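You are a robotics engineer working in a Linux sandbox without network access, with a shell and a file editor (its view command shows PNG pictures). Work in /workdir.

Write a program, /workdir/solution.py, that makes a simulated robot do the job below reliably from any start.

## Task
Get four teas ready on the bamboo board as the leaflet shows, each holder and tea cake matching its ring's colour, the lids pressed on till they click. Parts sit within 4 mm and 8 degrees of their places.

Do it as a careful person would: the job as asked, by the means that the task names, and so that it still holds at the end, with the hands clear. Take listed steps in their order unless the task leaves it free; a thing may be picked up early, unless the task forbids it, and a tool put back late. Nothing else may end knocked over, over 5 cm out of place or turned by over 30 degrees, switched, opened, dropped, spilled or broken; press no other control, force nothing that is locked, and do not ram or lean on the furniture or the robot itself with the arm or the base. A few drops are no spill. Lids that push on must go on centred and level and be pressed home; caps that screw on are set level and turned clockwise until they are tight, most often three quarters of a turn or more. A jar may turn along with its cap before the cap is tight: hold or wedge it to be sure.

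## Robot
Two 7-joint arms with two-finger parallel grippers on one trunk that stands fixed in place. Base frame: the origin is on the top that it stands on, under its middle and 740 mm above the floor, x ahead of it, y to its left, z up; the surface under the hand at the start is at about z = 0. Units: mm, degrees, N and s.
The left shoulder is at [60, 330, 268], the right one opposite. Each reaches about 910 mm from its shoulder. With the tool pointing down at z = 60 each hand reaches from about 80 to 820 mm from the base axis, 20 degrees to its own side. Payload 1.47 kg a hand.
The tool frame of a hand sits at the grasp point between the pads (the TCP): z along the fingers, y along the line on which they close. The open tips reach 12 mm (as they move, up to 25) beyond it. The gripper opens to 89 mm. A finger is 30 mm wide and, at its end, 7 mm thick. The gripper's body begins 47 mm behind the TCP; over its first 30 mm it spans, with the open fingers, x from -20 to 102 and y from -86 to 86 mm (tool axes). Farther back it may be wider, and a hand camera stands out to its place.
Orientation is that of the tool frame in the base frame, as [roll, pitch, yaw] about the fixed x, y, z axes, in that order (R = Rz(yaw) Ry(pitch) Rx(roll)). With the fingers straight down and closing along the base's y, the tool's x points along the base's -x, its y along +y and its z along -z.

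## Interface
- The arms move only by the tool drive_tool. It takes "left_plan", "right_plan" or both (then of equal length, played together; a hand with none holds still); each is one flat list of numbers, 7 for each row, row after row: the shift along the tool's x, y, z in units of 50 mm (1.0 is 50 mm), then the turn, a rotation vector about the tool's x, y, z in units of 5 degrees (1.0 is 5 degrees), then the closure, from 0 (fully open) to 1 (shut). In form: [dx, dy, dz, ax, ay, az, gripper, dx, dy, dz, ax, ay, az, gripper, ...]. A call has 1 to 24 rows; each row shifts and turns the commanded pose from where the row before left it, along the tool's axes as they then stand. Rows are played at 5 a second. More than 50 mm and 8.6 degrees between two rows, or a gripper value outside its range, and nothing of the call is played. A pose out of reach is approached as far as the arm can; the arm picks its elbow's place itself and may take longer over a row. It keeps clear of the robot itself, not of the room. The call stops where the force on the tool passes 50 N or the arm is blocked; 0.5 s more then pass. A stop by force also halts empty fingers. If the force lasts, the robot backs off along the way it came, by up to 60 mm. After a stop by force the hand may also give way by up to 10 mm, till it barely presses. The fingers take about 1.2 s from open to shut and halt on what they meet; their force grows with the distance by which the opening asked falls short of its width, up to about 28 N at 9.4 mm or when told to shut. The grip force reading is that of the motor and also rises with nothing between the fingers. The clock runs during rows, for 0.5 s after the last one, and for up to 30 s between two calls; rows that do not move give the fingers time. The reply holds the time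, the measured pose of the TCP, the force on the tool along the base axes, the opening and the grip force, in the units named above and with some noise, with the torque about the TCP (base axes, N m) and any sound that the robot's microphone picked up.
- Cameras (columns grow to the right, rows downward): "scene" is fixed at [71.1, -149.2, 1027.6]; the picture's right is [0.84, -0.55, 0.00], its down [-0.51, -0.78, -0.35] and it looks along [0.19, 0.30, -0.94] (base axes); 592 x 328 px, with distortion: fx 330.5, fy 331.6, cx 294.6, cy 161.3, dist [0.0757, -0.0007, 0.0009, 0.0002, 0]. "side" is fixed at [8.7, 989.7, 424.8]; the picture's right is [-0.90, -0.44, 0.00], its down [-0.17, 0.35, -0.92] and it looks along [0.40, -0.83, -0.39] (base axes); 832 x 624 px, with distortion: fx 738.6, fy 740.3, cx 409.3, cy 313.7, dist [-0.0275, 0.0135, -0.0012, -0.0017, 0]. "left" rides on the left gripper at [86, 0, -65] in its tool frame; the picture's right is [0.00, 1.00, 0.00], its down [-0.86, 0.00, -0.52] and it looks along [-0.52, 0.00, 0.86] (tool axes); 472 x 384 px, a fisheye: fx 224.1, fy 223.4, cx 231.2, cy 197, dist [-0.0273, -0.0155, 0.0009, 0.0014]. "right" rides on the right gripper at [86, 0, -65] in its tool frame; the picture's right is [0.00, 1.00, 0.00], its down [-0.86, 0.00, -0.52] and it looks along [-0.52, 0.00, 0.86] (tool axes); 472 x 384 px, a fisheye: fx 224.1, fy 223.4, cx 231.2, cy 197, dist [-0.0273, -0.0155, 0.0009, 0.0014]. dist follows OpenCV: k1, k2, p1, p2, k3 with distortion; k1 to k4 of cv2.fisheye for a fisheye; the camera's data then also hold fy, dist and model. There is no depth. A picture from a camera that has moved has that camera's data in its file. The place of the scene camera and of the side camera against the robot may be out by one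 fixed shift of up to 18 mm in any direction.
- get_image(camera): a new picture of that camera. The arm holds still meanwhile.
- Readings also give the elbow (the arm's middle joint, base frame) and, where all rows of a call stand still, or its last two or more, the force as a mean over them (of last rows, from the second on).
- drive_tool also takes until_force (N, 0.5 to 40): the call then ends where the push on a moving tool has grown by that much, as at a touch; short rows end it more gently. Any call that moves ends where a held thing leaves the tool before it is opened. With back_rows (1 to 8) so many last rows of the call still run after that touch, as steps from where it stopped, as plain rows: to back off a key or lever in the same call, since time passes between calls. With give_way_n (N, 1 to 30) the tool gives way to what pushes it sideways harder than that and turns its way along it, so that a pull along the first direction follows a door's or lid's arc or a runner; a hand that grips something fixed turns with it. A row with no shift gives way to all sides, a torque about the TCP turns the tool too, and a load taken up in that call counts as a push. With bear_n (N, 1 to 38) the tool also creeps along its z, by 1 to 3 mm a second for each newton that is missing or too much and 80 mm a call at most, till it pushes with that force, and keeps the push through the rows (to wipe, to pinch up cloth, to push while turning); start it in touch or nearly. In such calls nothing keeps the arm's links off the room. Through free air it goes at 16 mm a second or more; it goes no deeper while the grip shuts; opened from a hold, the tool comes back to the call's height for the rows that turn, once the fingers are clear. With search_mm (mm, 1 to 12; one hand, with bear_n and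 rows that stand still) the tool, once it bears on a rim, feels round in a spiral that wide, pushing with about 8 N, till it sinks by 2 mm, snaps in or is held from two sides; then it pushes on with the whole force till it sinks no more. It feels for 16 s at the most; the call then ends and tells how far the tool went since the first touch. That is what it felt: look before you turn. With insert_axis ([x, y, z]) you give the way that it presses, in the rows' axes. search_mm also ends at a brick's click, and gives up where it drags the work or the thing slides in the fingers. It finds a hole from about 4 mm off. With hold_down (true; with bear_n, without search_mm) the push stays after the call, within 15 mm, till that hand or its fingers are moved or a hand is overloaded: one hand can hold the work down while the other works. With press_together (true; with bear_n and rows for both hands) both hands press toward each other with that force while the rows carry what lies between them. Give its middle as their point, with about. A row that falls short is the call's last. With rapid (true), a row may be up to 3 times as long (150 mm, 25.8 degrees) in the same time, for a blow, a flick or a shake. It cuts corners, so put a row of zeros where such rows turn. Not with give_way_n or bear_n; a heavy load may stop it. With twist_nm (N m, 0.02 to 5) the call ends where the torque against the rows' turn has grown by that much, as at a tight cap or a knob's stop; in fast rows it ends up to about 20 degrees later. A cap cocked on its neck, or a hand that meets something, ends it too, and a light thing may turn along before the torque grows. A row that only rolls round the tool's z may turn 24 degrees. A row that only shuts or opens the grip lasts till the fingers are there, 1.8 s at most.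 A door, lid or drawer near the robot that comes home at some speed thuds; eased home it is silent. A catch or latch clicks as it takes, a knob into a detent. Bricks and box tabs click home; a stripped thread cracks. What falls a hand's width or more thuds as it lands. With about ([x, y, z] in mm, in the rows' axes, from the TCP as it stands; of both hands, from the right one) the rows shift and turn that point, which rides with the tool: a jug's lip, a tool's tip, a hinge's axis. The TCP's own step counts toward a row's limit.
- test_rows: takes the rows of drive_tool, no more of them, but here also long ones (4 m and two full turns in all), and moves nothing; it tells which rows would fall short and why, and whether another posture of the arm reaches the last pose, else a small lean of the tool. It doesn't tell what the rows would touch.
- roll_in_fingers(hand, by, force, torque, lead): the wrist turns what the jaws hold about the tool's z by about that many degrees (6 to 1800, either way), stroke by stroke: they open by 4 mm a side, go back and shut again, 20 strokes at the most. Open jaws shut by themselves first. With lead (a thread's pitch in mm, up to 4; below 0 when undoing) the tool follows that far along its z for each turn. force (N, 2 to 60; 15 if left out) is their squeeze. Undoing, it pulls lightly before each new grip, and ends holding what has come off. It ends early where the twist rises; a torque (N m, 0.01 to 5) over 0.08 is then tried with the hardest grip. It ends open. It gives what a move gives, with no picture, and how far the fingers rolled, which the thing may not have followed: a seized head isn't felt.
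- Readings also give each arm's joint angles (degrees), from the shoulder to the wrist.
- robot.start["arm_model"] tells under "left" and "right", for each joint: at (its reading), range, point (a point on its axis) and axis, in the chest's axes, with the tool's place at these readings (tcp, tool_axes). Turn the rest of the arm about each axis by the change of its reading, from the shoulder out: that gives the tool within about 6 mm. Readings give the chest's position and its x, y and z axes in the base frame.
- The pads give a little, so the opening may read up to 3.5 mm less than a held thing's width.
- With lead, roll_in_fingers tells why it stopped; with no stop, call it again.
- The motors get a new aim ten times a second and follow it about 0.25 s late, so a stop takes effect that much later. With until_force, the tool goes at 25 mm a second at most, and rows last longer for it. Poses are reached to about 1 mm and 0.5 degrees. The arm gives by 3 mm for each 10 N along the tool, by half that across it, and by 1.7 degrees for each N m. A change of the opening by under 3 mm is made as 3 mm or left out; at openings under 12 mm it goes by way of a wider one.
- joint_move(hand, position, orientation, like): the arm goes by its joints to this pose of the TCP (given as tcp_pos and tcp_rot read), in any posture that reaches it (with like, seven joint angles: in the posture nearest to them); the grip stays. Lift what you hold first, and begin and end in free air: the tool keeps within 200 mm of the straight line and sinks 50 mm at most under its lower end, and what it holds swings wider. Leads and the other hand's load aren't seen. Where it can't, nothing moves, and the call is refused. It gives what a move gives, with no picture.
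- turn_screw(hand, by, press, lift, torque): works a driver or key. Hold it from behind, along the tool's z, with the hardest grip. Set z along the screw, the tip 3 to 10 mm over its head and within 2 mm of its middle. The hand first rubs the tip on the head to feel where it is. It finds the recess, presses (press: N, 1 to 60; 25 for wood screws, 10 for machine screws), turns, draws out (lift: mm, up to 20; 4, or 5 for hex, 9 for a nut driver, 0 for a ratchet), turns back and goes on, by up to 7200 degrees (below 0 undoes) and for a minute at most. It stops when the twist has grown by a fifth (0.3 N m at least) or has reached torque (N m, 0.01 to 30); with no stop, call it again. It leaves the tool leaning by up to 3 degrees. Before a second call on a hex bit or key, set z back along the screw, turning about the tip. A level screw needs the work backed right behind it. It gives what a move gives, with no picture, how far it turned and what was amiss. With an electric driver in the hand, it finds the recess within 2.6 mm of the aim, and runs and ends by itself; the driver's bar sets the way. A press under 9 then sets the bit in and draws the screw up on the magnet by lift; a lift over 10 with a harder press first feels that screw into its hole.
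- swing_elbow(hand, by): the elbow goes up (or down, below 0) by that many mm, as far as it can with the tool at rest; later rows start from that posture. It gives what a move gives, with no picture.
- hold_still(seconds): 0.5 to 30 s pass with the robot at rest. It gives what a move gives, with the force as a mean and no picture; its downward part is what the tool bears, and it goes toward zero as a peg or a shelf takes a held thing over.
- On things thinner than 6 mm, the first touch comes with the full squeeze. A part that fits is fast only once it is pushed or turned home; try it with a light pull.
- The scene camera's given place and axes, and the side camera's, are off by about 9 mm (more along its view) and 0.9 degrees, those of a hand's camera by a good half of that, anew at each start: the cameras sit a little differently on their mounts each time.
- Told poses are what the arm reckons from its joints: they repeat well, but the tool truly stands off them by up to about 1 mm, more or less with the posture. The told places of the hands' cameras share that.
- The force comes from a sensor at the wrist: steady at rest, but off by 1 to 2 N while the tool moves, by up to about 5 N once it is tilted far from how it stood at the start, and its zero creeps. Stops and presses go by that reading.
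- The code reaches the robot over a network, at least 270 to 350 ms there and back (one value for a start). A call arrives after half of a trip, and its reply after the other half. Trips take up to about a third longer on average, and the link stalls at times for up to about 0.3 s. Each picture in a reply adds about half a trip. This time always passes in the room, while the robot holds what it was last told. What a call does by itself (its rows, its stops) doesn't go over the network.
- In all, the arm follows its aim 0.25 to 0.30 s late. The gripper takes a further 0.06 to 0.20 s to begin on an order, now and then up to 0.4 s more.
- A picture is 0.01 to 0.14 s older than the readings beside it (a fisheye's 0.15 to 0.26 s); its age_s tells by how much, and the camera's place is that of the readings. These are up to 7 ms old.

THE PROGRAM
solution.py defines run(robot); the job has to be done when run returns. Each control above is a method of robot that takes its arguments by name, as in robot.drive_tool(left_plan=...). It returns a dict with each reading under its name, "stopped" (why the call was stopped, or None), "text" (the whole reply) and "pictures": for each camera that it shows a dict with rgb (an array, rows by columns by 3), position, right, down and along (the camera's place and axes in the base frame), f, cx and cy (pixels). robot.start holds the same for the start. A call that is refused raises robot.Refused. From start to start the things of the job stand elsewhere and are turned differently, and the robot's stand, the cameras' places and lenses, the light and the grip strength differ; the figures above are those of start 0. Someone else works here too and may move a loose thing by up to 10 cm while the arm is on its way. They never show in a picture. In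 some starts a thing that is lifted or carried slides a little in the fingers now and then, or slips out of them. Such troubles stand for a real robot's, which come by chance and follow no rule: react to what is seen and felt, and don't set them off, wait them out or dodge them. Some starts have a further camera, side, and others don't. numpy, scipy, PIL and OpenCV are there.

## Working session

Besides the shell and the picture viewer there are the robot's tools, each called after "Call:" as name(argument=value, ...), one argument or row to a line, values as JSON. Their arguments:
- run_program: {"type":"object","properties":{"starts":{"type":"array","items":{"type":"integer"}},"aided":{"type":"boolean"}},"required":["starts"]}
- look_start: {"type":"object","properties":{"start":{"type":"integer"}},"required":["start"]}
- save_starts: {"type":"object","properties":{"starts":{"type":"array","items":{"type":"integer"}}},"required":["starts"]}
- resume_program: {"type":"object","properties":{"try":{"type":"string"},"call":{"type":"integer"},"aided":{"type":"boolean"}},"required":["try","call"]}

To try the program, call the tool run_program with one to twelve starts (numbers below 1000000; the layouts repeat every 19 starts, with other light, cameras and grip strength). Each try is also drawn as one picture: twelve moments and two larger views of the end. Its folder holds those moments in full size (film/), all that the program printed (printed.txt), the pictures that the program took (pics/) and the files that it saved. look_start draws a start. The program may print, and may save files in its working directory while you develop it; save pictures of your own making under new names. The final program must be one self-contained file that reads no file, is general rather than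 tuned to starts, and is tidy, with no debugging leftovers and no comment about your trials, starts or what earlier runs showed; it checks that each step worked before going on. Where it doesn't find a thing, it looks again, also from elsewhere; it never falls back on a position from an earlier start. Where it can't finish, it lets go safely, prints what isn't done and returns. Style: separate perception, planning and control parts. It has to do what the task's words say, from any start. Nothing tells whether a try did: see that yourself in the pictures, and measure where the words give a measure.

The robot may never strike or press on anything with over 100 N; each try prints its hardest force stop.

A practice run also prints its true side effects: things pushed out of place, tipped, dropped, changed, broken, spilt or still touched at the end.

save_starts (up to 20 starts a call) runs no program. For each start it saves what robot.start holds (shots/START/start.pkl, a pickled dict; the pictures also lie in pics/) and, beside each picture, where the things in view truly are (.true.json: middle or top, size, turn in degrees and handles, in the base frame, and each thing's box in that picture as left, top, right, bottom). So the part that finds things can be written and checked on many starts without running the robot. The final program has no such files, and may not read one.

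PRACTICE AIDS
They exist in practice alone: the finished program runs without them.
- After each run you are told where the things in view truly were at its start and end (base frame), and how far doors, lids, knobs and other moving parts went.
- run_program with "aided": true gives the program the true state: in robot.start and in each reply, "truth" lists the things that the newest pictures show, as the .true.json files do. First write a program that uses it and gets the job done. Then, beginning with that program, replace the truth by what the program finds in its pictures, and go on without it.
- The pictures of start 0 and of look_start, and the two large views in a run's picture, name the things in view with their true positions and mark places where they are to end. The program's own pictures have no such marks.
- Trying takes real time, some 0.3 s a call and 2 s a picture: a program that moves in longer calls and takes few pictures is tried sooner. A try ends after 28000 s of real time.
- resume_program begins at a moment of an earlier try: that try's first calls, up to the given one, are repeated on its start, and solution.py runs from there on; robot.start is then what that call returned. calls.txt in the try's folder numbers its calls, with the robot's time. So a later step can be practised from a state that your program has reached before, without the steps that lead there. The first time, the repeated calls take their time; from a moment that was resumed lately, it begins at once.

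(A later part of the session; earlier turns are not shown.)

```bash
cd /workdir && cat src/f_job.py; cat dev/build.py dev/tap.py dev/e9.py
```

```text
# =================================================================================================
# The job
# =================================================================================================

CARRY_PACE = 30.0
# Share of the allowed error up to which a placed part is left as it is.
GOOD_FIT = {'holder': 0.6, 'cup': 0.6, 'cake': 0.4, 'lid': 0.4}
MOST_PLACINGS = 4
MOST_SETBACKS = 8   # in a row, without a further part getting into its place
# Places from which a hand looks round: x, y outward from the board's middle, z, turn outward.
SURVEY = ((320, 330, 260, 90), (230, 170, 220, 0))
SEARCH = ((330, 60, 260, -90), (400, 280, 260, 140), (250, 520, 260, 0), (300, 480, 260, -60),
          (400, 100, 220, 110), (260, 60, 200, 20))


class Job:
    def __init__(self, robot):
        self.arms = [Arm(robot, 'right'), Arm(robot, 'left')]
        self.arm = None         # the one at work; the other is parked
        self.scene = Scene()
        self.transfer = None    # the plan for the part that was taken last
        self.hold = None        # the part in the hand, in the tool frame
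        self.placings = Counter()   # by kind and ring
        self.given_up = []      # plans that did not work out

    # ---- getting to know the table --------------------------------------------------------------

    def use(self, arm):
        if arm is not self.arm:
            for other in self.arms:
                if other is not arm:
                    other.park()
            self.arm = arm

    def look_from(self, pose):
        self.arm.go(pose, pace=CARRY_PACE if self.hold else 45)
        return self.arm.look()

    def hiding(self, view):
        return [view.tool.carrying(self.hold)] if self.hold else []

    def locate_board(self):
        for x, y in ((300, 20), (300, 160), (300, -120), (230, 60), (380, -40)):
            view = self.look_from(Pose.of((x, y, 260), 90 * self.arm.side))
            board = find_board(view, self.hiding(view), least=0.3)
            if board:
                return board
        raise Setback('the board is not to be seen')

    def calibrate_camera(self):
        """Finds how the camera sits on the hand, from views of the board all round."""
        arm, board = self.arm, self.scene.board or self.locate_board()
        views = []
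        for wrist, across, z in ((-110, -45, 130), (0, 0, 200), (0, 50, 130), (110, 45, 130)):
            turn = azimuth(board.centre - arm.shoulder) - wrist * arm.side
            place = at_height(board.centre + across * heading(turn + 90), z)
            views.append(self.look_from(Pose.of(place, turn)))
        correction, self.scene.board = calibrate(views, board)
        if correction is None:
            raise Setback('the views of the board disagree')
        arm.correction = correction

    def survey(self, places, until=lambda: False):
        """Looks over the working arm's half of the table."""
        arm, middle = self.arm, self.scene.board.centre[1]
        for x, y, z, turn in places:
            pose = Pose.of((x, middle + y * arm.side, z), turn * arm.side)
            if not until() and arm.can_go(pose):
                self.scene.update(self.look_from(pose))

    def search(self, kind):
        """Looks round with both hands till all the loose parts of a kind are found."""
        def found():
            return self.scene.accounts_for(kind)

        for places in (SURVEY, SEARCH):
            for arm in sorted(self.arms, key=lambda arm: arm is not self.arm):
                if not found():
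                    self.use(arm)
                    self.survey(places, until=found)

    # ---- taking a part --------------------------------------------------------------------------

    def arms_for(self, part):
        return sorted(self.arms, key=lambda arm: apart(arm.shoulder, part.base))

    def next_pair(self, kind):
        """The loose part of that kind and the ring that are handiest now."""
        scene = self.scene
        self.search(kind)
        pairs = [(part, ring) for ring in RING_AT if (kind, ring) not in scene.placed
                 for part in scene.supply(kind, ring)]
        if not pairs:
            raise Setback(f'a {kind} is not to be seen')

        def effort(pair):
            way = apart(pair[0].base, scene.board.ring(pair[1]))
            return way + 1000 * (way > 20 and self.arms_for(pair[0])[0] is not self.arm)

        return min(pairs, key=effort)

    def plan(self, part, ring):
        for arm in self.arms_for(part):
            self.use(arm)
            refused = [old for old in self.given_up if overlap(old.part, part)]
            for transfer in transfers(self.scene, part, ring, arm.shoulder):
                if any(transfer.resembles(other) for other in refused):
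                    continue
                way = arm.route_to(transfer.grasp) + way_on(arm.shoulder, self.scene, transfer)
                if arm.reaches(way, GRIP[part.kind].wide):
                    return transfer
                refused.append(transfer)
        raise Setback(f'no hand can take the {part}')

    def approach(self, kind):
        """Brings a hand over a part that it has just seen there, and gives the plan for it."""
        for _ in range(6):
            transfer = self.plan(*self.next_pair(kind))
            self.arm.gap_asked = GRIP[kind].wide
            self.scene.update(self.look_from(transfer.grasp.at_height(TRAVEL_Z)))
            transfer = revised(self.scene, transfer)
            if transfer:
                return transfer
        raise Setback(f'the {kind} does not stay where it was seen')

    def descend(self, transfer):
        """Goes down to the part, seeing on the way that it is still there; gives the plan anew."""
        arm, part = self.arm, transfer.part
        for height in (reach_in(part) + 12, 0):
            pose = transfer.grasp.shifted(height * UP)
            if arm.feel_to(pose, force=4):
                raise Setback(f'something is in the way to the {part}')
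            arm.follow([pose], within=1.2)
            seen = fit_close(arm.look(), transfer.part, self.scene.parts(part))
            if seen is None:
                raise Setback(f'the {part} is not where it was')
            transfer = transfer.aimed_at(seen)
        return transfer

    def take(self, transfer):
        arm, part = self.arm, transfer.part
        transfer = self.descend(transfer)
        hold = hold_after_grip(transfer, arm.pose)
        arm.grip(GRIP[part.kind].shut)
        if not arm.holds:
            raise Setback(f'the fingers missed the {part}')
        self.scene.loose.remove(part)
        self.transfer, self.hold = transfer, hold
        arm.rise_to(carry_height(hold))
        self.check_hold(arm.look())

    def check_hold(self, view):
        """Makes sure that the part is in the hand, and sees whether it has slid."""
        if not self.arm.holds:
            raise Setback(f'the {self.hold} has slipped out')
        self.hold = fit_held(view, self.hold) or self.hold

    # ---- putting it in place --------------------------------------------------------------------

    def seat(self):
        return self.scene.seat(self.hold, self.transfer.ring, self.transfer.turn)

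    def release_pose(self):
        return release_pose(self.hold, self.seat())

    def carry(self):
        """Carries the part to just above its seat, measuring both on the way."""
        arm, scene, kind = self.arm, self.scene, self.hold.kind
        height = carry_height(self.hold)
        arm.go(beside(self.release_pose(), kind, height), height, CARRY_PACE)
        view = arm.look()
        self.check_hold(view)
        found = scene.refit_board(view, self.hiding(view))
        if kind in RESTS_ON:
            found = scene.refit_placed(view, RESTS_ON[kind], self.transfer.ring, self.hiding(view))
        if not found:
            raise Setback(f'the place for the {self.hold} is not where it was')
        arm.follow([self.release_pose().at_height(carry_height(self.hold))], CARRY_PACE)
        for _ in range(3):
            above = self.release_pose().shifted(GRIP[kind].entry * UP)
            if arm.feel_to(above, force=4):
                raise Setback(f'something is in the way of the {self.hold}')
            arm.follow([above], within=0.9)
            self.check_hold(arm.look())
            if apart(self.release_pose().position, above.position) < 0.8:
                break

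    def set_down(self):
        """Lowers the part into its seat and lets go of it."""
        arm, kind = self.arm, self.hold.kind
        goal = self.release_pose()
        arm.heard = ''
        if not arm.feel_to(goal.shifted(4 * UP), force=4, pace=3):
            depth, force = (0, 2) if kind == 'cake' else (4, 3)
            arm.feel_to(goal.shifted(-depth * UP), force, pace=1.2)
        if kind == 'lid':
            self.press_home()
        elif arm.pose.position[2] > goal.position[2] + 6:
            raise Setback(f'the {self.hold} does not go in')
        if kind == 'cake':
            self.drop_cake()
        else:
            arm.grip(GRIP[kind].wide)
        key = kind, self.transfer.ring
        self.scene.placed[key], self.hold = self.seat(), None
        self.placings[key] += 1
        arm.follow([goal.shifted(25 * UP)], pace=8)

    def drop_cake(self):
        """Opens no wider than the cup has room for, and feels that the cake has gone."""
        for gap in (29, 32):
            self.arm.grip(gap)
            self.arm.grip(GRIP['cake'].shut)
            if not self.arm.holds:
                return
        raise Setback('the cake does not leave the fingers')

    def press_home(self):
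        """Presses down in steps, keeping the hand from wandering, till the lid clicks."""
        arm = self.arm
        start, idle = arm.pose, arm.force[2]
        for _ in range(16):
            if 'snap' in arm.heard or arm.force[2] - idle > 30:
                break
            drift = at_height(start.position - arm.pose.position, 0)
            arm.nudge(0.8 * drift - 2 * UP)
        arm.follow([start.at_height(arm.pose.position[2] + 0.5)])
        if 'snap' not in arm.heard:
            raise Setback('the lid does not click')

    def check_placed(self, kind, ring):
        """Measures the part from above; one that is not at its ring is no longer counted."""
        if not self.seen_in_place(kind, ring):
            self.scene.unplace(kind, ring)
            raise Setback(f'the {kind} at the {ring} ring is not in place')

    def seen_in_place(self, kind, ring):
        arm, scene = self.arm, self.scene
        poses = [beside(Pose.of(scene.board.ring(ring), arm.aim.turn + swing), kind, TRAVEL_Z)
                 for swing in (0, 60, -60, 120, -120)]
        for pose in islice(filter(arm.can_go, poses), 2):
            view = self.look_from(pose)
            scene.refit_board(view)
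            if kind == 'cake':
                scene.refit_placed(view, 'cup', ring)
            if scene.refit_placed(view, kind, ring):
                return True
        return False

    def centre_cake(self, ring):
        """Slides a cake that came to rest off the middle there, under the shut finger tips."""
        arm, scene = self.arm, self.scene
        cake, cup = scene.placed['cake', ring], scene.placed['cup', ring]
        touch = Pose.of(cake.on_axis(cake.height + tip_reach(0)), arm.aim.turn)
        arm.grip(0)
        arm.go(touch.at_height(125), 125, within=1.2)
        arm.feel_to(touch.shifted(5 * UP), force=4)
        if arm.feel_to(touch.shifted(-4 * UP), force=3, pace=1.2):
            arm.nudge(-1.2 * UP)
            pressing = arm.aim
            for point in centring_stroke(cake.base, cup.base, scene.board.ring(ring)):
                arm.follow([pressing.shifted(at_height(point - cake.base, 0))], pace=1.5)
        arm.rise_to(125, pace=8)

    def centre_cup(self, ring):
        """Takes a closed cup by its lid, lifts it a little and sets it down in the middle."""
        arm, scene, grip = self.arm, self.scene, GRIP['lid']
        lid = scene.placed['lid', ring]
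        transfer = Transfer(lid, ring, grasp_pose(lid, arm.aim.turn, (0, 0, 0)), lid.turn)
        arm.gap_asked = grip.wide
        arm.go(transfer.grasp.at_height(TRAVEL_Z))
        transfer = self.descend(transfer)
        place = replace(lid, base=at_height(scene.best_middle(ring), lid.base[2]))
        goal = pose_for(hold_after_grip(transfer, arm.pose), place)
        arm.grip(grip.shut)
        arm.follow([arm.aim.shifted(3 * UP), goal.shifted(3 * UP)], pace=2, within=0.9)
        arm.feel_to(goal.shifted(-3 * UP), force=2, pace=1.2)
        arm.grip(grip.wide)
        arm.rise_to(TRAVEL_Z)

    def correct(self, kind, ring):
        """Has a part that is not well in its place moved there, or taken and set down anew."""
        scene, key = self.scene, (kind, ring)
        centre = {'cake': self.centre_cake, 'lid': self.centre_cup}.get(kind)
        while scene.avoidable_misfit(*key) > GOOD_FIT[kind] and self.placings[key] < MOST_PLACINGS:
            if centre is None:
                scene.loose.append(scene.placed.pop(key))
                return
            self.placings[key] += 1
            centre(ring)
            self.check_placed(*key)

    # ---- when a step goes wrong -----------------------------------------------------------------

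    def put_back(self):
        """Sets the part down where it was taken from."""
        arm, height = self.arm, carry_height(self.hold)
        place = self.transfer.part
        goal = pose_for(self.hold, place)
        arm.go(goal.at_height(height), height, CARRY_PACE)
        arm.feel_to(goal.shifted(-4 * UP), force=3)
        arm.grip(GRIP[place.kind].wide)
        self.hold = None
        self.scene.loose.append(place)
        self.given_up.append(self.transfer)
        arm.rise_to(TRAVEL_Z)

    def recover(self, setbacks):
        """Gets the hand clear and the knowledge of the table up to date."""
        arm, scene = self.arm, self.scene
        arm.aim = arm.pose
        arm.grip(arm.gap_asked)
        lost = None if arm.holds else self.hold
        if lost:
            self.hold = None
        if arm.holds and not self.hold:
            arm.grip(min(arm.gap + 16, OPEN))
        arm.rise_to(carry_height(self.hold) if self.hold else TRAVEL_Z, pace=15)
        if scene.board is None:
            return
        if self.hold is None:
            scene.update(arm.look())
        if lost and not scene.accounts_for(lost.kind):
            self.look_in_seats(lost)
        if setbacks > 1:
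            scene.move_board(self.locate_board())
        if self.hold and setbacks > 2:
            self.put_back()
            self.inspect()

    def look_in_seats(self, part):
        """Sees whether a part that slipped out has fallen into a place for its kind."""
        scene = self.scene
        for kind, ring in scene.missing():
            if kind == part.kind and part.colour in (ring, 'white'):
                scene.placed[kind, ring] = scene.seat(part, ring, self.transfer.turn)
                if not self.seen_in_place(kind, ring):
                    scene.unplace(kind, ring)
                elif kind == 'lid':     # it has yet to be pressed on
                    scene.loose.append(scene.placed.pop((kind, ring)))
                else:
                    self.correct(kind, ring)

    def inspect(self):
        """Sees that the uppermost part at each ring is still in its place."""
        for ring in RING_AT:
            stack = self.scene.stack(ring)
            if stack:
                self.use(self.arms_for(stack[-1])[0])
                self.check_placed(stack[-1].kind, ring)

    # ---- the whole ------------------------------------------------------------------------------

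    def get_ready(self):
        for arm in self.arms:
            if not arm.correction.any():
                self.use(arm)
                self.calibrate_camera()
                self.survey(SURVEY)

    def place_next(self):
        if self.hold is None:
            self.take(self.approach(self.scene.missing()[0][0]))
        kind, ring = self.hold.kind, self.transfer.ring
        self.carry()
        self.set_down()
        self.check_placed(kind, ring)
        self.correct(kind, ring)

    def work(self):
        """Places part after part, till all are seen in place or too much has gone wrong."""
        setbacks, fewest, upset = 0, len(self.scene.missing()), False
        while setbacks <= MOST_SETBACKS:
            try:
                if upset:
                    upset = False
                    self.recover(setbacks)
                self.get_ready()
                if not self.scene.missing():
                    self.inspect()
                    return
                self.place_next()
            except Setback as setback:
                print(f'Setback: {setback}.')
                setbacks, upset = setbacks + 1, True
            if len(self.scene.missing()) < fewest and not upset:
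                setbacks, fewest = 0, len(self.scene.missing())

    def leave(self):
        """Lets go safely and takes the hands away."""
        try:
            self.recover(0)
            if self.hold:
                self.put_back()
            self.arm.gap_asked = OPEN
            self.arm.park()
        except Setback as setback:
            print(f'The hand could not be taken away: {setback}.')

    def report(self):
        for kind, ring in self.scene.missing():
            print(f'Not done: the {kind} at the {ring} ring.')
        off = [key for key in self.scene.placed if self.scene.misfit(*key) > 1]
        for kind, ring in off:
            print(f'Not done: the {kind} at the {ring} ring is too far from its place.')
        if not self.scene.missing() and not off:
            print('All four teas are ready.')


def run(robot):
    job = Job(robot)
    job.work()
    job.leave()
    job.report()
import sys,glob
s=''.join(open(f).read() for f in sorted(glob.glob('/workdir/src/*.py')))
open('/workdir/dev/core.py','w').write(s)
for extra in sys.argv[1:]: s+='\n\n'+open(f'/workdir/dev/{extra}.py').read()
open('/workdir/solution.py','w').write(s)
import pickle, traceback
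np.set_printoptions(precision=1,suppress=True,linewidth=200)
LOG=open('log.txt','w')
def log(*a): print(*a,file=LOG,flush=True)
class Tap:
    """records every picture with readings and truth"""
    def __init__(s,robot): s.r=robot; s.n=0; s.last=robot.start; s.truth=None; s.job=None; s.seen=[]; s.latest={}
    def __getattr__(s,k): return getattr(s.r,k)
    def drive_tool(s,**kw):
        s.last=L=s.r.drive_tool(**kw); h='left' if 'left_plan' in kw else 'right'
        if L['stopped'] or L.get('heard') or 'until_force' in kw or len(kw[h+'_plan'])<=28 or s.job.hold is not None:
            log('      drive',h,len(kw[h+'_plan'])//7,{k:v for k,v in kw.items() if 'plan' not in k} or '',L[h+'_tcp_pos'],'F',L[h+'_contact_force'],'gap',L[h+'_finger_gap'],L[h+'_finger_force'],'t',L['time'],(L['stopped'] or '')[:110],L.get('heard') or '')
        if L.get('truth'): s.truth=L['truth']; s.watch(L['truth']); s.slide(L,h)
        return L
    def slide(s,L,h):
        hold=s.job.hold
        if hold is None: s.rel=None; return
        P=Pose(np.array(L[h+'_tcp_pos'],float),Rotation.from_euler('xyz',L[h+'_tcp_rot'],degrees=True).as_matrix())
        c=[t for t in L['truth'] if hold.kind in t['name'] and t['name'].startswith(hold.colour) and ('guest' in t['name'])==(hold.kind=='cup')]
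        if not c: return
        t=min(c,key=lambda t:np.linalg.norm(np.array(t['centre'])-P.position)); rel=(np.array(t['centre'])-P.position)@P.axes
        if np.linalg.norm(rel)>130 or (hold.kind=='lid' and getattr(s,'rel',None) is None and np.linalg.norm(rel-hold.base)>14): return
        if hold.kind=='lid' and getattr(s,'rel',None) is None and not STACK[-1:]==['take']: return
        if getattr(s,'rel',None) is None: s.rel=(rel,t['tilt'])
        if STACK[-1:]!=['drop_cake'] and (np.linalg.norm(rel-s.rel[0])>2.5 or abs(t['tilt']-s.rel[1])>2.5):
            log('      SLID',t['name'],rel-s.rel[0],'tilt',t['tilt'],'at',t['centre'],'t',L['time']); s.rel=(rel,t['tilt'])
    def watch(s,truth):
        now=[(t['name'],np.array(t['centre'],float),t['tilt']) for t in truth]
        for t in truth: s.latest[(t['name'],round(t['centre'][0]/40),round(t['centre'][1]/40))]=(s.last['time'],t)
        for n,c,tl in now:
            old=[np.linalg.norm(c-o) for m,o in s.seen if m==n]
            if not old or min(old)>3:
                s.seen.append((n,c))
                if old and s.last['time']>20 and not (s.job.hold is not None and s.job.hold.kind in n): log('      MOVED',n,c,'tilt',tl,'by',round(min(old)))
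    def test_rows(s,**kw):
        r=s.r.test_rows(**kw)
        if 'every row is in reach' not in r['text']: log('      test',r['text'][:230].replace('\n',' '))
        return r
    def get_image(s,camera):
        r=s.r.get_image(camera=camera); s.truth=r.get('truth'); s.watch(s.truth or [])
        arm=[a for a in s.job.arms if a.name==camera]
        pickle.dump(dict(pic=r['pictures'][camera],hand=camera,hold=s.job.hold and vars(s.job.hold),corr=arm and arm[0].correction,stack=list(STACK),scene=pickle.dumps(dump_scene(s.job.scene)),last={k:v for k,v in s.last.items() if k not in('pictures','truth')},truth=s.truth),open(f'v{s.n:03d}_{camera}_{STACK[-1] if STACK else ""}.pkl','wb'))
        log('      pic',s.n,*([s.last[camera+'_tcp_pos'],r['pictures'][camera]['position']-arm[0].pose.position-arm[0].pose.axes@CAMERA_AT] if arm else [])); s.n+=1
        return r
def dump_scene(sc): return dict(board=sc.board and vars(sc.board),loose=[vars(p) for p in sc.loose],placed={k:vars(p) for k,p in sc.placed.items()})
STACK=[]; TAP=None
def true_of(p):
    best=None
    for t in TAP.truth or []:
        if p.kind in t['name'] and t['name'].startswith(p.colour) and ('guest' in t['name'])==(p.kind=='cup'):
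            c=np.array(t['centre'],float)
            if p.kind=='holder': c-=12*heading(t['yaw'])
            e=p.on_axis(p.height/2)-c
            if best is None or np.linalg.norm(e)<np.linalg.norm(best[0]): best=(e,t)
    if best is None or np.linalg.norm(best[0])>60: return ''
    e,t=best
    return f' err {e} tilt {t["tilt"]}'+(f' dturn {wrap(p.turn-t["yaw"]):.1f}' if p.kind=='holder' else '')
def show(p): return f'{p} {p.base} turn {p.turn:.0f} tilt {p.tilt:.1f} match {p.match:.2f}'+true_of(p)
def traced(cls,name,after=None):
    f=getattr(cls,name)
    def g(self,*a,**k):
        if not after: log('  '*len(STACK)+name,*[x for x in a if isinstance(x,(str,Part))],f't={TAP.last["time"]}')
        if name not in('look_from','use'): STACK.append(name)
        try: r=f(self,*a,**k)
        except Setback as e: log('   SETBACK in',name,e); raise
        finally:
            if name not in('look_from','use'): STACK.pop()
        if after: after(self,r,*a)
        return r
    setattr(cls,name,g)
def verdict():
    L=sorted(TAP.latest.values(),key=lambda e:-e[0]); b=next((t for _,t in L if 'board' in t['name']),None)
    if b is None: return
    B=Board(at_height(b['centre'],18),b['yaw']); out=[]
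    for kind in STEPS:
        row=[]
        for ring in RING_AT:
            def pos(t): return np.array(t['centre'],float)-12*heading(t['yaw'])*(kind=='holder')
            t=next((t for _,t in L if kind in t['name'] and ('guest' in t['name'])==(kind=='cup') and t['name'].split()[0] in(ring,'white') and apart(pos(t),B.ring(ring))<25),None)
            row.append('--' if t is None else f"{apart(pos(t),B.ring(ring)):.1f}"+(f"/{wrap(t['yaw']-B.turn):.0f}" if kind=='holder' else '')+(f" z{t['foot_top_z'][0]}" if abs(t['foot_top_z'][0]-SEAT_Z[kind])>1 else '')+(f" tilt{t['tilt']}" if t['tilt']>2 else ''))
        out.append(kind+' '+' '.join(row))
    print('VERDICT',' | '.join(out)); log('VERDICT',' | '.join(out))
_run=run
def run(robot):
    global TAP
    TAP=Tap(robot); init=Job.__init__
    def new(self,robot): init(self,robot); TAP.job=self
    Job.__init__=new
    AFTER=dict(plan=lambda j,t,*a: log('    plan',j.arm.name,show(t.part),t.ring,f'turn {t.grasp.turn:.0f} lean {t.grasp.lean[1]:.0f} -> {wrap(t.turn-t.part.turn+t.grasp.turn):.0f}'),
       check_hold=lambda j,r,v: log('    hold',j.hold.base,show(v.tool.carrying(j.hold))),
       check_placed=lambda j,r,k,ring: log('    placed',show(j.scene.placed[k,ring]),'off ring',(j.scene.placed[k,ring].base-j.scene.board.ring(ring))[:2]),
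       calibrate_camera=lambda j,r: log('    calibrated',j.arm.name,np.round(j.arm.correction,2).tolist(),j.scene.board),
       survey=lambda j,*r: [log('    loose',show(p)) for p in j.scene.loose])
    for n,f in list(vars(Job).items()):
        if callable(f) and not n.startswith('_') and n not in ('run','nearest_arm','next_pair','release_pose','seat','missing','place_next','look_from','use','park','hiding','arms_for','get_ready','work','search','report'): traced(Job,n,AFTER.get(n))
    traced(Scene,'refit_placed',lambda s,r,v,k,ring,*a: log('    refit',r,show(s.placed[k,ring])) if (k,ring) in s.placed else 0)
    traced(Scene,'refit_board',lambda s,r,*a: log('    board',r,s.board.centre,round(s.board.turn,1)))
    close=fit_close
    def logged(view,part,others):
        r=close(view,part,others); log('    close',r and show(r)); return r
    globals()['fit_close']=logged
    try: _run(TAP); verdict()
    except Exception: print(traceback.format_exc()[-300:]); log(traceback.format_exc())
def run(robot):
    rng=np.random.default_rng(int(abs(robot.start['left_tcp_pos'][0])*10))
    job=Job(robot); job.get_ready(); scene=job.scene
    for kind in STEPS:
        for _ in range(4):
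            try:
                transfer=job.approach(kind); job.take(transfer); arm=job.arm
                h=carry_height(job.hold); goal=beside(job.release_pose(),kind,h)
                rows=arm.rows(arm.route_to(goal,h),arm.gap_asked,CARRY_PACE)
                cut=int(rng.integers(1,max(len(rows),2))); 
                for r in rows[cut:]: r[6]=1-GRIP[kind].wide/OPEN
                arm.gap_asked=GRIP[kind].wide
                arm.play(rows[:cut+3]+arm.rest()); arm.aim=arm.pose; arm.grip(arm.gap_asked)
                at=arm.pose.position; part=job.hold
                scene.placed[kind,transfer.ring]=job.seat(); job.hold=None
                STACK.append('drop')
                for sw in (50,-50):
                    pose=Pose.of(at_height(at,240),azimuth(at-arm.shoulder)+sw); pose=pose.shifted(-20*heading(pose.turn))
                    if arm.can_go(pose): job.look_from(pose)
                STACK.pop()
                c=[t for t in TAP.truth if kind in t['name'] and t['name'].startswith(part.colour) and ('guest' in t['name'])==(kind=='cup')]
                c.sort(key=lambda t:apart(t['centre'],at))
                log('DROPPED',part,at,[(t['centre'],t['tilt'],t['yaw'],t['foot_top_z']) for t in c[:2]])
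                for t in TAP.truth:
                    if t['tilt']>10: log('   TIPPED',t)
            except Setback as e:
                log('SETBACK',e)
                try: job.recover(0)
                except Setback: pass
```

```bash
cd /workdir && python3 dev/build.py tap && python3 -c "import ast;ast.parse(open('solution.py').read())"
```

```text
(no output)
```

Call:
run_program(
  starts=[101,102,103,104,105,106],
)

```text
start 101: the program ran to its end; ended at 1193 s after 603 calls; force stops 0; side effects: none; picture: runs/027_start101/film.png
truly, at the start (base frame, mm): bamboo cup board middle [278.0, 49.0, 9.0], turned -90.0 degrees; blue cup holder middle [218.0, 429.0, 25.0], turned 30.0 degrees; white guest cup middle [452.0, 415.0, 41.0], turned -130.0 degrees; blue tea cake middle [380.0, -260.0, 14.0], turned 0.0 degrees; green cup holder middle [206.0, 251.0, 25.0], turned 107.0 degrees; white guest cup middle [452.0, 265.0, 41.0], turned -50.0 degrees; green tea cake middle [300.0, -260.0, 14.0], turned 0.0 degrees; yellow cup holder middle [231.0, -180.0, 25.0], turned 75.0 degrees; white guest cup middle [452.0, -185.0, 41.0], turned -130.0 degrees; yellow tea cake middle [300.0, 340.0, 14.0], turned 0.0 degrees; red cup holder middle [231.0, -340.0, 25.0], turned -75.0 degrees; white guest cup middle [452.0, -335.0, 41.0], turned -50.0 degrees; red tea cake middle [380.0, 340.0, 14.0], turned 0.0 degrees; white cup lid middle [340.0, 428.0, 13.0], turned 0.0 degrees; white cup lid middle [340.0, 252.0, 13.0], turned 0.0 degrees; white cup lid middle [340.0, -172.0, 13.0], turned 0.0 degrees
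truly, at the end (base frame, mm): bamboo cup board middle [278.0, 49.0, 9.0], turned -90.0 degrees; blue cup holder middle [226.0, -19.0, 29.0], turned -90.0 degrees; white guest cup middle [224.0, 106.0, 49.0], turned 161.0 degrees; blue tea cake middle [225.0, -8.0, 28.0], turned 52.0 degrees; green cup holder middle [329.0, 94.0, 29.0], turned -87.0 degrees; white guest cup middle [330.0, 107.0, 49.0], turned -80.0 degrees; green tea cake middle [329.0, 107.0, 28.0], turned 62.0 degrees; yellow cup holder middle [329.0, -18.0, 29.0], turned -90.0 degrees; white guest cup middle [331.0, -6.0, 49.0], turned -100.0 degrees; yellow tea cake middle [331.0, -7.0, 28.0], turned -50.0 degrees; red cup holder middle [224.0, 93.0, 29.0], turned -91.0 degrees; white guest cup middle [226.0, -8.0, 49.0], turned 23.0 degrees; red tea cake middle [224.0, 105.0, 28.0], turned -49.0 degrees; white cup lid middle [224.0, 106.0, 91.0], turned -70.0 degrees; white cup lid middle [330.0, 107.0, 91.0], turned -110.0 degrees; white cup lid middle [331.0, -6.0, 91.0], turned 100.0 degrees
Setback: the green cake is not where it was.
All four teas are ready.

start 102: the program ran to its end; ended at 1124 s after 588 calls; force stops 0; side effects: none; picture: runs/027_start102/film.png
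truly, at the start (base frame, mm): bamboo cup board middle [289.0, 46.0, 9.0], turned -93.0 degrees; blue cup holder middle [231.0, 420.0, 25.0], turned 75.0 degrees; white guest cup middle [452.0, 415.0, 41.0], turned -130.0 degrees; blue tea cake middle [380.0, -260.0, 14.0], turned 0.0 degrees; green cup holder middle [102.0, 207.0, 21.0], turned -7.0 degrees; white guest cup middle [452.0, 265.0, 41.0], turned -50.0 degrees; green tea cake middle [300.0, -260.0, 14.0], turned 0.0 degrees; yellow cup holder middle [231.0, -180.0, 25.0], turned 75.0 degrees; white guest cup middle [452.0, -185.0, 41.0], turned -130.0 degrees; yellow tea cake middle [300.0, 340.0, 14.0], turned 0.0 degrees; red cup holder middle [231.0, -340.0, 25.0], turned -75.0 degrees; white guest cup middle [452.0, -335.0, 41.0], turned -50.0 degrees; red tea cake middle [380.0, 340.0, 14.0], turned 0.0 degrees; white cup lid middle [340.0, 428.0, 13.0], turned 0.0 degrees; white cup lid middle [340.0, 252.0, 13.0], turned 0.0 degrees; white cup lid middle [340.0, -172.0, 13.0], turned 0.0 degrees
truly, at the end (base frame, mm): bamboo cup board middle [289.0, 46.0, 9.0], turned -93.0 degrees; blue cup holder middle [233.0, -20.0, 29.0], turned -92.0 degrees; white guest cup middle [239.0, 104.0, 49.0], turned 163.0 degrees; blue tea cake middle [233.0, -8.0, 28.0], turned 51.0 degrees; green cup holder middle [341.0, 87.0, 29.0], turned -91.0 degrees; white guest cup middle [343.0, 99.0, 49.0], turned -81.0 degrees; green tea cake middle [342.0, 99.0, 28.0], turned 30.0 degrees; yellow cup holder middle [337.0, -26.0, 29.0], turned -94.0 degrees; white guest cup middle [338.0, -14.0, 49.0], turned -102.0 degrees; yellow tea cake middle [336.0, -14.0, 28.0], turned -48.0 degrees; red cup holder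 middle [238.0, 93.0, 29.0], turned -93.0 degrees; white guest cup middle [233.0, -8.0, 49.0], turned 18.0 degrees; red tea cake middle [238.0, 106.0, 28.0], turned -49.0 degrees; white cup lid middle [239.0, 104.0, 91.0], turned -70.0 degrees; white cup lid middle [343.0, 99.0, 91.0], turned -110.0 degrees; white cup lid middle [338.0, -14.0, 91.0], turned 100.0 degrees
All four teas are ready.

start 103: the program ran to its end; ended at 1120 s after 578 calls; force stops 0; side effects: none; picture: runs/027_start103/film.png
truly, at the start (base frame, mm): bamboo cup board middle [295.0, 90.0, 9.0], turned -90.0 degrees; blue cup holder middle [198.0, 434.0, 25.0], turned 122.0 degrees; white guest cup middle [446.0, 464.0, 41.0], turned -130.0 degrees; blue tea cake middle [370.0, -211.0, 14.0], turned 0.0 degrees; green cup holder middle [224.0, 311.0, 25.0], turned -75.0 degrees; white guest cup middle [445.0, 314.0, 41.0], turned -50.0 degrees; green tea cake middle [290.0, -210.0, 14.0], turned 0.0 degrees; yellow cup holder middle [221.0, -130.0, 25.0], turned 75.0 degrees; white guest cup middle [442.0, -136.0, 41.0], turned -130.0 degrees; yellow tea cake middle [294.0, 390.0, 14.0], turned 0.0 degrees; red cup holder middle [220.0, -289.0, 25.0], turned -75.0 degrees; white guest cup middle [441.0, -286.0, 41.0], turned -50.0 degrees; red tea cake middle [374.0, 389.0, 14.0], turned 0.0 degrees; white cup lid middle [334.0, 478.0, 13.0], turned 0.0 degrees; white cup lid middle [333.0, 302.0, 13.0], turned 0.0 degrees; white cup lid middle [330.0, -122.0, 13.0], turned 0.0 degrees
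truly, at the end (base frame, mm): bamboo cup board middle [295.0, 90.0, 9.0], turned -90.0 degrees; blue cup holder middle [242.0, 21.0, 29.0], turned -89.0 degrees; white guest cup middle [243.0, 145.0, 49.0], turned 168.0 degrees; blue tea cake middle [243.0, 33.0, 28.0], turned 59.0 degrees; green cup holder middle [347.0, 135.0, 29.0], turned -92.0 degrees; white guest cup middle [349.0, 146.0, 49.0], turned -81.0 degrees; green tea cake middle [349.0, 145.0, 28.0], turned 39.0 degrees; yellow cup holder middle [346.0, 22.0, 29.0], turned -92.0 degrees; white guest cup middle [348.0, 33.0, 49.0], turned -103.0 degrees; yellow tea cake middle [346.0, 34.0, 28.0], turned -58.0 degrees; red cup holder middle [243.0, 134.0, 29.0], turned -89.0 degrees; white guest cup middle [244.0, 32.0, 49.0], turned -48.0 degrees; red tea cake middle [242.0, 146.0, 28.0], turned -59.0 degrees; white cup lid middle [243.0, 145.0, 91.0], turned -80.0 degrees; white cup lid middle [349.0, 146.0, 91.0], turned -121.0 degrees; white cup lid middle [348.0, 33.0, 91.0], turned 89.0 degrees
All four teas are ready.

start 104: the program ran to its end; ended at 1057 s after 560 calls; force stops 0; side effects: none; picture: runs/027_start104/film.png
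truly, at the start (base frame, mm): bamboo cup board middle [284.0, 36.0, 9.0], turned -90.0 degrees; blue cup holder middle [173.0, 367.0, 25.0], turned 120.0 degrees; white guest cup middle [428.0, 419.0, 41.0], turned -129.0 degrees; blue tea cake middle [373.0, -258.0, 14.0], turned 1.0 degrees; green cup holder middle [172.0, 240.0, 25.0], turned -114.0 degrees; white guest cup middle [432.0, 269.0, 41.0], turned -49.0 degrees; green tea cake middle [293.0, -260.0, 14.0], turned 1.0 degrees; yellow cup holder middle [222.0, -182.0, 25.0], turned 76.0 degrees; white guest cup middle [443.0, -181.0, 41.0], turned -129.0 degrees; yellow tea cake middle [278.0, 340.0, 14.0], turned 1.0 degrees; red cup holder middle [226.0, -341.0, 25.0], turned -74.0 degrees; white guest cup middle [447.0, -331.0, 41.0], turned -49.0 degrees; red tea cake middle [358.0, 342.0, 14.0], turned 1.0 degrees; white cup lid middle [316.0, 429.0, 13.0], turned 1.0 degrees; white cup lid middle [320.0, 253.0, 13.0], turned 1.0 degrees; white cup lid middle [331.0, -171.0, 13.0], turned 1.0 degrees
truly, at the end (base frame, mm): bamboo cup board middle [284.0, 36.0, 9.0], turned -90.0 degrees; blue cup holder middle [231.0, -32.0, 29.0], turned -91.0 degrees; white guest cup middle [233.0, 93.0, 49.0], turned 163.0 degrees; blue tea cake middle [230.0, -20.0, 28.0], turned 54.0 degrees; green cup holder middle [335.0, 80.0, 29.0], turned -92.0 degrees; white guest cup middle [335.0, 92.0, 49.0], turned -90.0 degrees; green tea cake middle [335.0, 91.0, 28.0], turned 38.0 degrees; yellow cup holder middle [334.0, -33.0, 29.0], turned -91.0 degrees; white guest cup middle [335.0, -21.0, 49.0], turned -110.0 degrees; yellow tea cake middle [334.0, -20.0, 28.0], turned -53.0 degrees; red cup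 holder middle [231.0, 81.0, 29.0], turned -91.0 degrees; white guest cup middle [231.0, -19.0, 49.0], turned 22.0 degrees; red tea cake middle [232.0, 93.0, 28.0], turned -54.0 degrees; white cup lid middle [233.0, 93.0, 91.0], turned -69.0 degrees; white cup lid middle [335.0, 92.0, 91.0], turned -108.0 degrees; white cup lid middle [335.0, -21.0, 91.0], turned 102.0 degrees
All four teas are ready.

start 105: the program ran to its end; ended at 1158 s after 577 calls; force stops 0; side effects: none; picture: runs/027_start105/film.png
truly, at the start (base frame, mm): bamboo cup board middle [282.0, 48.0, 9.0], turned -89.0 degrees; blue cup holder middle [215.0, 404.0, 25.0], turned 57.0 degrees; white guest cup middle [449.0, 421.0, 41.0], turned -130.0 degrees; blue tea cake middle [373.0, -253.0, 14.0], turned 0.0 degrees; green cup holder middle [216.0, 288.0, 25.0], turned 28.0 degrees; white guest cup middle [448.0, 271.0, 41.0], turned -50.0 degrees; green tea cake middle [293.0, -253.0, 14.0], turned 0.0 degrees; yellow cup holder middle [224.0, -173.0, 25.0], turned 75.0 degrees; white guest cup middle [445.0, -179.0, 41.0], turned -130.0 degrees; yellow tea cake middle [296.0, 347.0, 14.0], turned 0.0 degrees; red cup holder middle [223.0, -332.0, 25.0], turned -75.0 degrees; white guest cup middle [444.0, -329.0, 41.0], turned -50.0 degrees; red tea cake middle [376.0, 347.0, 14.0], turned 0.0 degrees; white cup lid middle [337.0, 435.0, 13.0], turned 0.0 degrees; white cup lid middle [336.0, 259.0, 13.0], turned 0.0 degrees; white cup lid middle [333.0, -165.0, 13.0], turned 0.0 degrees
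truly, at the end (base frame, mm): bamboo cup board middle [282.0, 48.0, 9.0], turned -89.0 degrees; blue cup holder middle [230.0, -21.0, 29.0], turned -89.0 degrees; white guest cup middle [227.0, 104.0, 49.0], turned 162.0 degrees; blue tea cake middle [230.0, -10.0, 28.0], turned 51.0 degrees; green cup holder middle [333.0, 94.0, 29.0], turned -86.0 degrees; white guest cup middle [332.0, 105.0, 49.0], turned -80.0 degrees; green tea cake middle [332.0, 105.0, 28.0], turned 31.0 degrees; yellow cup holder middle [335.0, -19.0, 29.0], turned -89.0 degrees; white guest cup middle [336.0, -8.0, 49.0], turned -112.0 degrees; yellow tea cake middle [335.0, -9.0, 28.0], turned -50.0 degrees; red cup holder middle [227.0, 91.0, 29.0], turned -90.0 degrees; white guest cup middle [230.0, -9.0, 49.0], turned 19.0 degrees; red tea cake middle [226.0, 104.0, 28.0], turned -49.0 degrees; white cup lid middle [227.0, 104.0, 91.0], turned -71.0 degrees; white cup lid middle [332.0, 105.0, 91.0], turned -121.0 degrees; white cup lid middle [336.0, -8.0, 91.0], turned 100.0 degrees
All four teas are ready.

start 106: the program ran to its end; ended at 1073 s after 567 calls; force stops 0; side effects: none; picture: runs/027_start106/film.png
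truly, at the start (base frame, mm): bamboo cup board middle [295.0, 90.0, 9.0], turned -90.0 degrees; blue cup holder middle [212.0, 483.0, 25.0], turned 0.0 degrees; white guest cup middle [438.0, 471.0, 41.0], turned -130.0 degrees; blue tea cake middle [372.0, -205.0, 14.0], turned 0.0 degrees; green cup holder middle [192.0, 293.0, 25.0], turned -137.0 degrees; white guest cup middle [439.0, 321.0, 41.0], turned -50.0 degrees; green tea cake middle [292.0, -206.0, 14.0], turned 1.0 degrees; yellow cup holder middle [222.0, -127.0, 25.0], turned 75.0 degrees; white guest cup middle [443.0, -129.0, 41.0], turned -130.0 degrees; yellow tea cake middle [287.0, 394.0, 14.0], turned 0.0 degrees; red cup holder middle [224.0, -286.0, 25.0], turned -75.0 degrees; white guest cup middle [444.0, -279.0, 41.0], turned -50.0 degrees; red tea cake middle [367.0, 395.0, 14.0], turned 0.0 degrees; white cup lid middle [326.0, 483.0, 13.0], turned 0.0 degrees; white cup lid middle [327.0, 307.0, 13.0], turned 0.0 degrees; white cup lid middle [331.0, -117.0, 13.0], turned 0.0 degrees
truly, at the end (base frame, mm): bamboo cup board middle [295.0, 90.0, 9.0], turned -90.0 degrees; blue cup holder middle [242.0, 22.0, 29.0], turned -91.0 degrees; white guest cup middle [243.0, 147.0, 49.0], turned 160.0 degrees; blue tea cake middle [243.0, 33.0, 28.0], turned 35.0 degrees; green cup holder middle [347.0, 135.0, 29.0], turned -89.0 degrees; white guest cup middle [346.0, 146.0, 49.0], turned -79.0 degrees; green tea cake middle [346.0, 147.0, 28.0], turned 40.0 degrees; yellow cup holder middle [346.0, 22.0, 29.0], turned -91.0 degrees; white guest cup middle [348.0, 34.0, 49.0], turned -100.0 degrees; yellow tea cake middle [348.0, 34.0, 28.0], turned -75.0 degrees; red cup holder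 middle [243.0, 135.0, 29.0], turned -89.0 degrees; white guest cup middle [243.0, 33.0, 49.0], turned 9.0 degrees; red tea cake middle [243.0, 147.0, 28.0], turned -67.0 degrees; white cup lid middle [243.0, 147.0, 91.0], turned -79.0 degrees; white cup lid middle [346.0, 146.0, 91.0], turned -130.0 degrees; white cup lid middle [348.0, 33.0, 91.0], turned 90.0 degrees
Setback: the white cup is not where it was.
All four teas are ready.
```

```bash
cd /workdir && ls runs/027_start101 | grep -v '^v[0-9]' && cat runs/027_start101/printed.txt && cat dev/t21.py && cat dev/lab.py && cat dev/t30.py
```

```text
calls.txt
film
film.png
log.txt
pics
printed.txt
solution.py
Setback: the green cake is not where it was.
All four teas are ready.
# history of true offsets at each ring:  t21.py run
from lab import *
for run in sys.argv[1:]:
    print('==',run); last={}; hist={}
    B=None
    for f in sorted(glob.glob(f'runs/{run}/v*.pkl')):
        d=pickle.load(open(f,'rb')); tr=d['truth']
        if not tr: continue
        B=truth_board(tr) or B
        if B is None: continue
        for p in truth_parts(tr):
            for ring in RING_AT:
                o=(p.base-B.ring(ring))[:2]
                if np.linalg.norm(o)<12 and abs(p.base[2]-SEAT_Z[p.kind])<3:
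                    k=(ring,p.kind)
                    if k not in last or np.linalg.norm(o-last[k])>1.1:
                        last[k]=o; hist.setdefault(k,[]).append(f"{os.path.basename(f)[1:4]}({o[0]:.0f},{o[1]:.0f})")
    for ring in RING_AT: print(ring,' | '.join(k+' '+' '.join(hist.get((ring,k),[])) for k in STEPS))
import sys,pickle,glob,time,os; sys.path.insert(0,'/workdir/dev')
import core
from core import *
np.set_printoptions(precision=2,suppress=True,linewidth=200)
def load(f):
    d=pickle.load(open(f,'rb')); d.setdefault('hand','left' if 'left' in f else 'right'); d['file']=f; return d
def tool(d):
    h=d['hand']; return Pose(np.array(d['last'][h+'_tcp_pos'],float),Rotation.from_euler('xyz',d['last'][h+'_tcp_rot'],degrees=True).as_matrix())
def view(d,corr=np.zeros(6)): return View(d['pic'],tool(d),d['last'][d['hand']+'_finger_gap'],corr)
def truth_parts(tr,off=12):
    out=[]
    for t in tr:
        n=t['name']; c=np.array(t['centre'],float)
        kind='holder' if 'holder' in n else 'cake' if 'cake' in n else 'lid' if 'lid' in n else 'cup' if 'guest cup' in n else None
        if not kind: continue
        if kind=='holder': c=c-off*heading(t['yaw'])
        p=Part(kind,n.split()[0],at_height(c,t['foot_top_z'][0]),turned(t["yaw"]*UP),match=1.0); p.true_tilt=t['tilt']; out.append(p)
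    return out
def truth_board(tr):
    for t in tr:
        if 'board' in t['name']: return Board(at_height(t['centre'],18),t['yaw'])
def calib(run,h):
    D=[load(f) for f in sorted(glob.glob(f'{run}/v*_{h}_cal*.pkl')+glob.glob(f'{run}/v*_{h}_first.pkl'))]
    V=[view(d) for d in D]
    return calibrate(V,truth_board(D[0]['truth'])),truth_board(D[0]['truth'])
def draw(v,rgb,parts,scale=3,gain=1.5,others=None):
    im=cv2.resize(np.clip(rgb[:,:,::-1]*float(gain),0,255).astype(np.uint8),None,fx=scale,fy=scale,interpolation=cv2.INTER_CUBIC)
    for p in parts:
        pts,n,off,sh=part_edges(v,p,1.5,[q for q in (others or parts) if q is not p])
        for (u,w),o in zip((v.project(pts)[0]+.5)*scale-.5,off):
            cv2.circle(im,(int(round(u)),int(round(w))),1,(255,0,255) if np.isfinite(o) else (0,0,255),-1)
    return im
def crop(v,im,p,scale,size=480):
    u=(v.project(p.on_axis(p.height/2))[0]*scale).astype(int)+size
    return cv2.copyMakeBorder(im,size,size,size,size,0)[u[1]-size//2:u[1]+size//2,u[0]-size//2:u[0]+size//2]
def sheet(ims,cols,out='/tmp/m.png'):
    ims=list(ims)
    while len(ims)%cols: ims.append(ims[0]*0)
    cv2.imwrite(out,np.vstack([np.hstack(ims[i:i+cols]) for i in range(0,len(ims),cols)]))
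# fallen part perception on run 026
from lab import *
import re
from multiprocessing import Pool
def tparts(tr):
    out=[]
    for t,p in zip([t for t in tr if 'board' not in t['name'] and any(k in t['name'] for k in('holder','cake','lid','guest'))],truth_parts(tr)):
        p.t=t; out.append(p)
    return out
def cases():
    for run in sorted(glob.glob('runs/026*')):
        L=open(run+'/log.txt').read().split('\n'); pics=[]
        for l in L:
            if l.strip().startswith('pic '): pics.append(int(l.split()[1]))
            m=re.match(r'DROPPED (\w+) (\w+) \[.*?\] \[\((\[.*?\]), (\d+), (\S+),',l)
            if m: yield [f for n in pics[-2:] for f in glob.glob(f'{run}/v{n:03d}*drop.pkl')],m[2],m[1],np.array(eval(m[3])),int(m[4]),float(m[5])
def one(c):
    F,kind,colour,centre,tilt,yaw=c; D=[load(f) for f in F]; V=[view(d,d['corr']) for d in D]
    T=tparts(D[-1]['truth']); oth=[p for p in T if np.linalg.norm(np.array(p.t['centre'])-centre)>1.5]
    B=truth_board(D[0]['truth']); known=[p if p.true_tilt<20 else p.lying(np.array(p.t['centre'],float),UP) for p in oth]
    s=f'{F[0][9:21]} {colour} {kind} {centre} tilt {tilt}'; t0=time.time(); best=None
    for v in V:
        G=fallen_guesses(v,Part(kind,colour,np.zeros(3),fallen=True),B,known); s+=f'\n     seeds {[round(apart(g.middle,centre)) for g in G[::2]]}'
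        p=fit_fallen([v],G,B,known)
        if p: s+=f' | {p.middle-centre} tilt {p.tilt:.0f} m {p.match:.2f}'
        if p and (best is None or p.match>best.match): best=p
    if best is not None:
        p=fit_fallen(V,all_ways_up(best),B,known); s+=f'\n     JOINT {p.middle-centre} tilt {p.tilt:.0f} ({tilt}) m {p.match:.2f} low {p.lowest:.0f}'
    return s+f' {time.time()-t0:.0f}s'
if __name__=='__main__':
    np.set_printoptions(precision=0)
    with Pool(2) as p:
        for r in p.imap(one,[c for c in cases() if c[1] in sys.argv[1:]]): print(r,flush=True)
```

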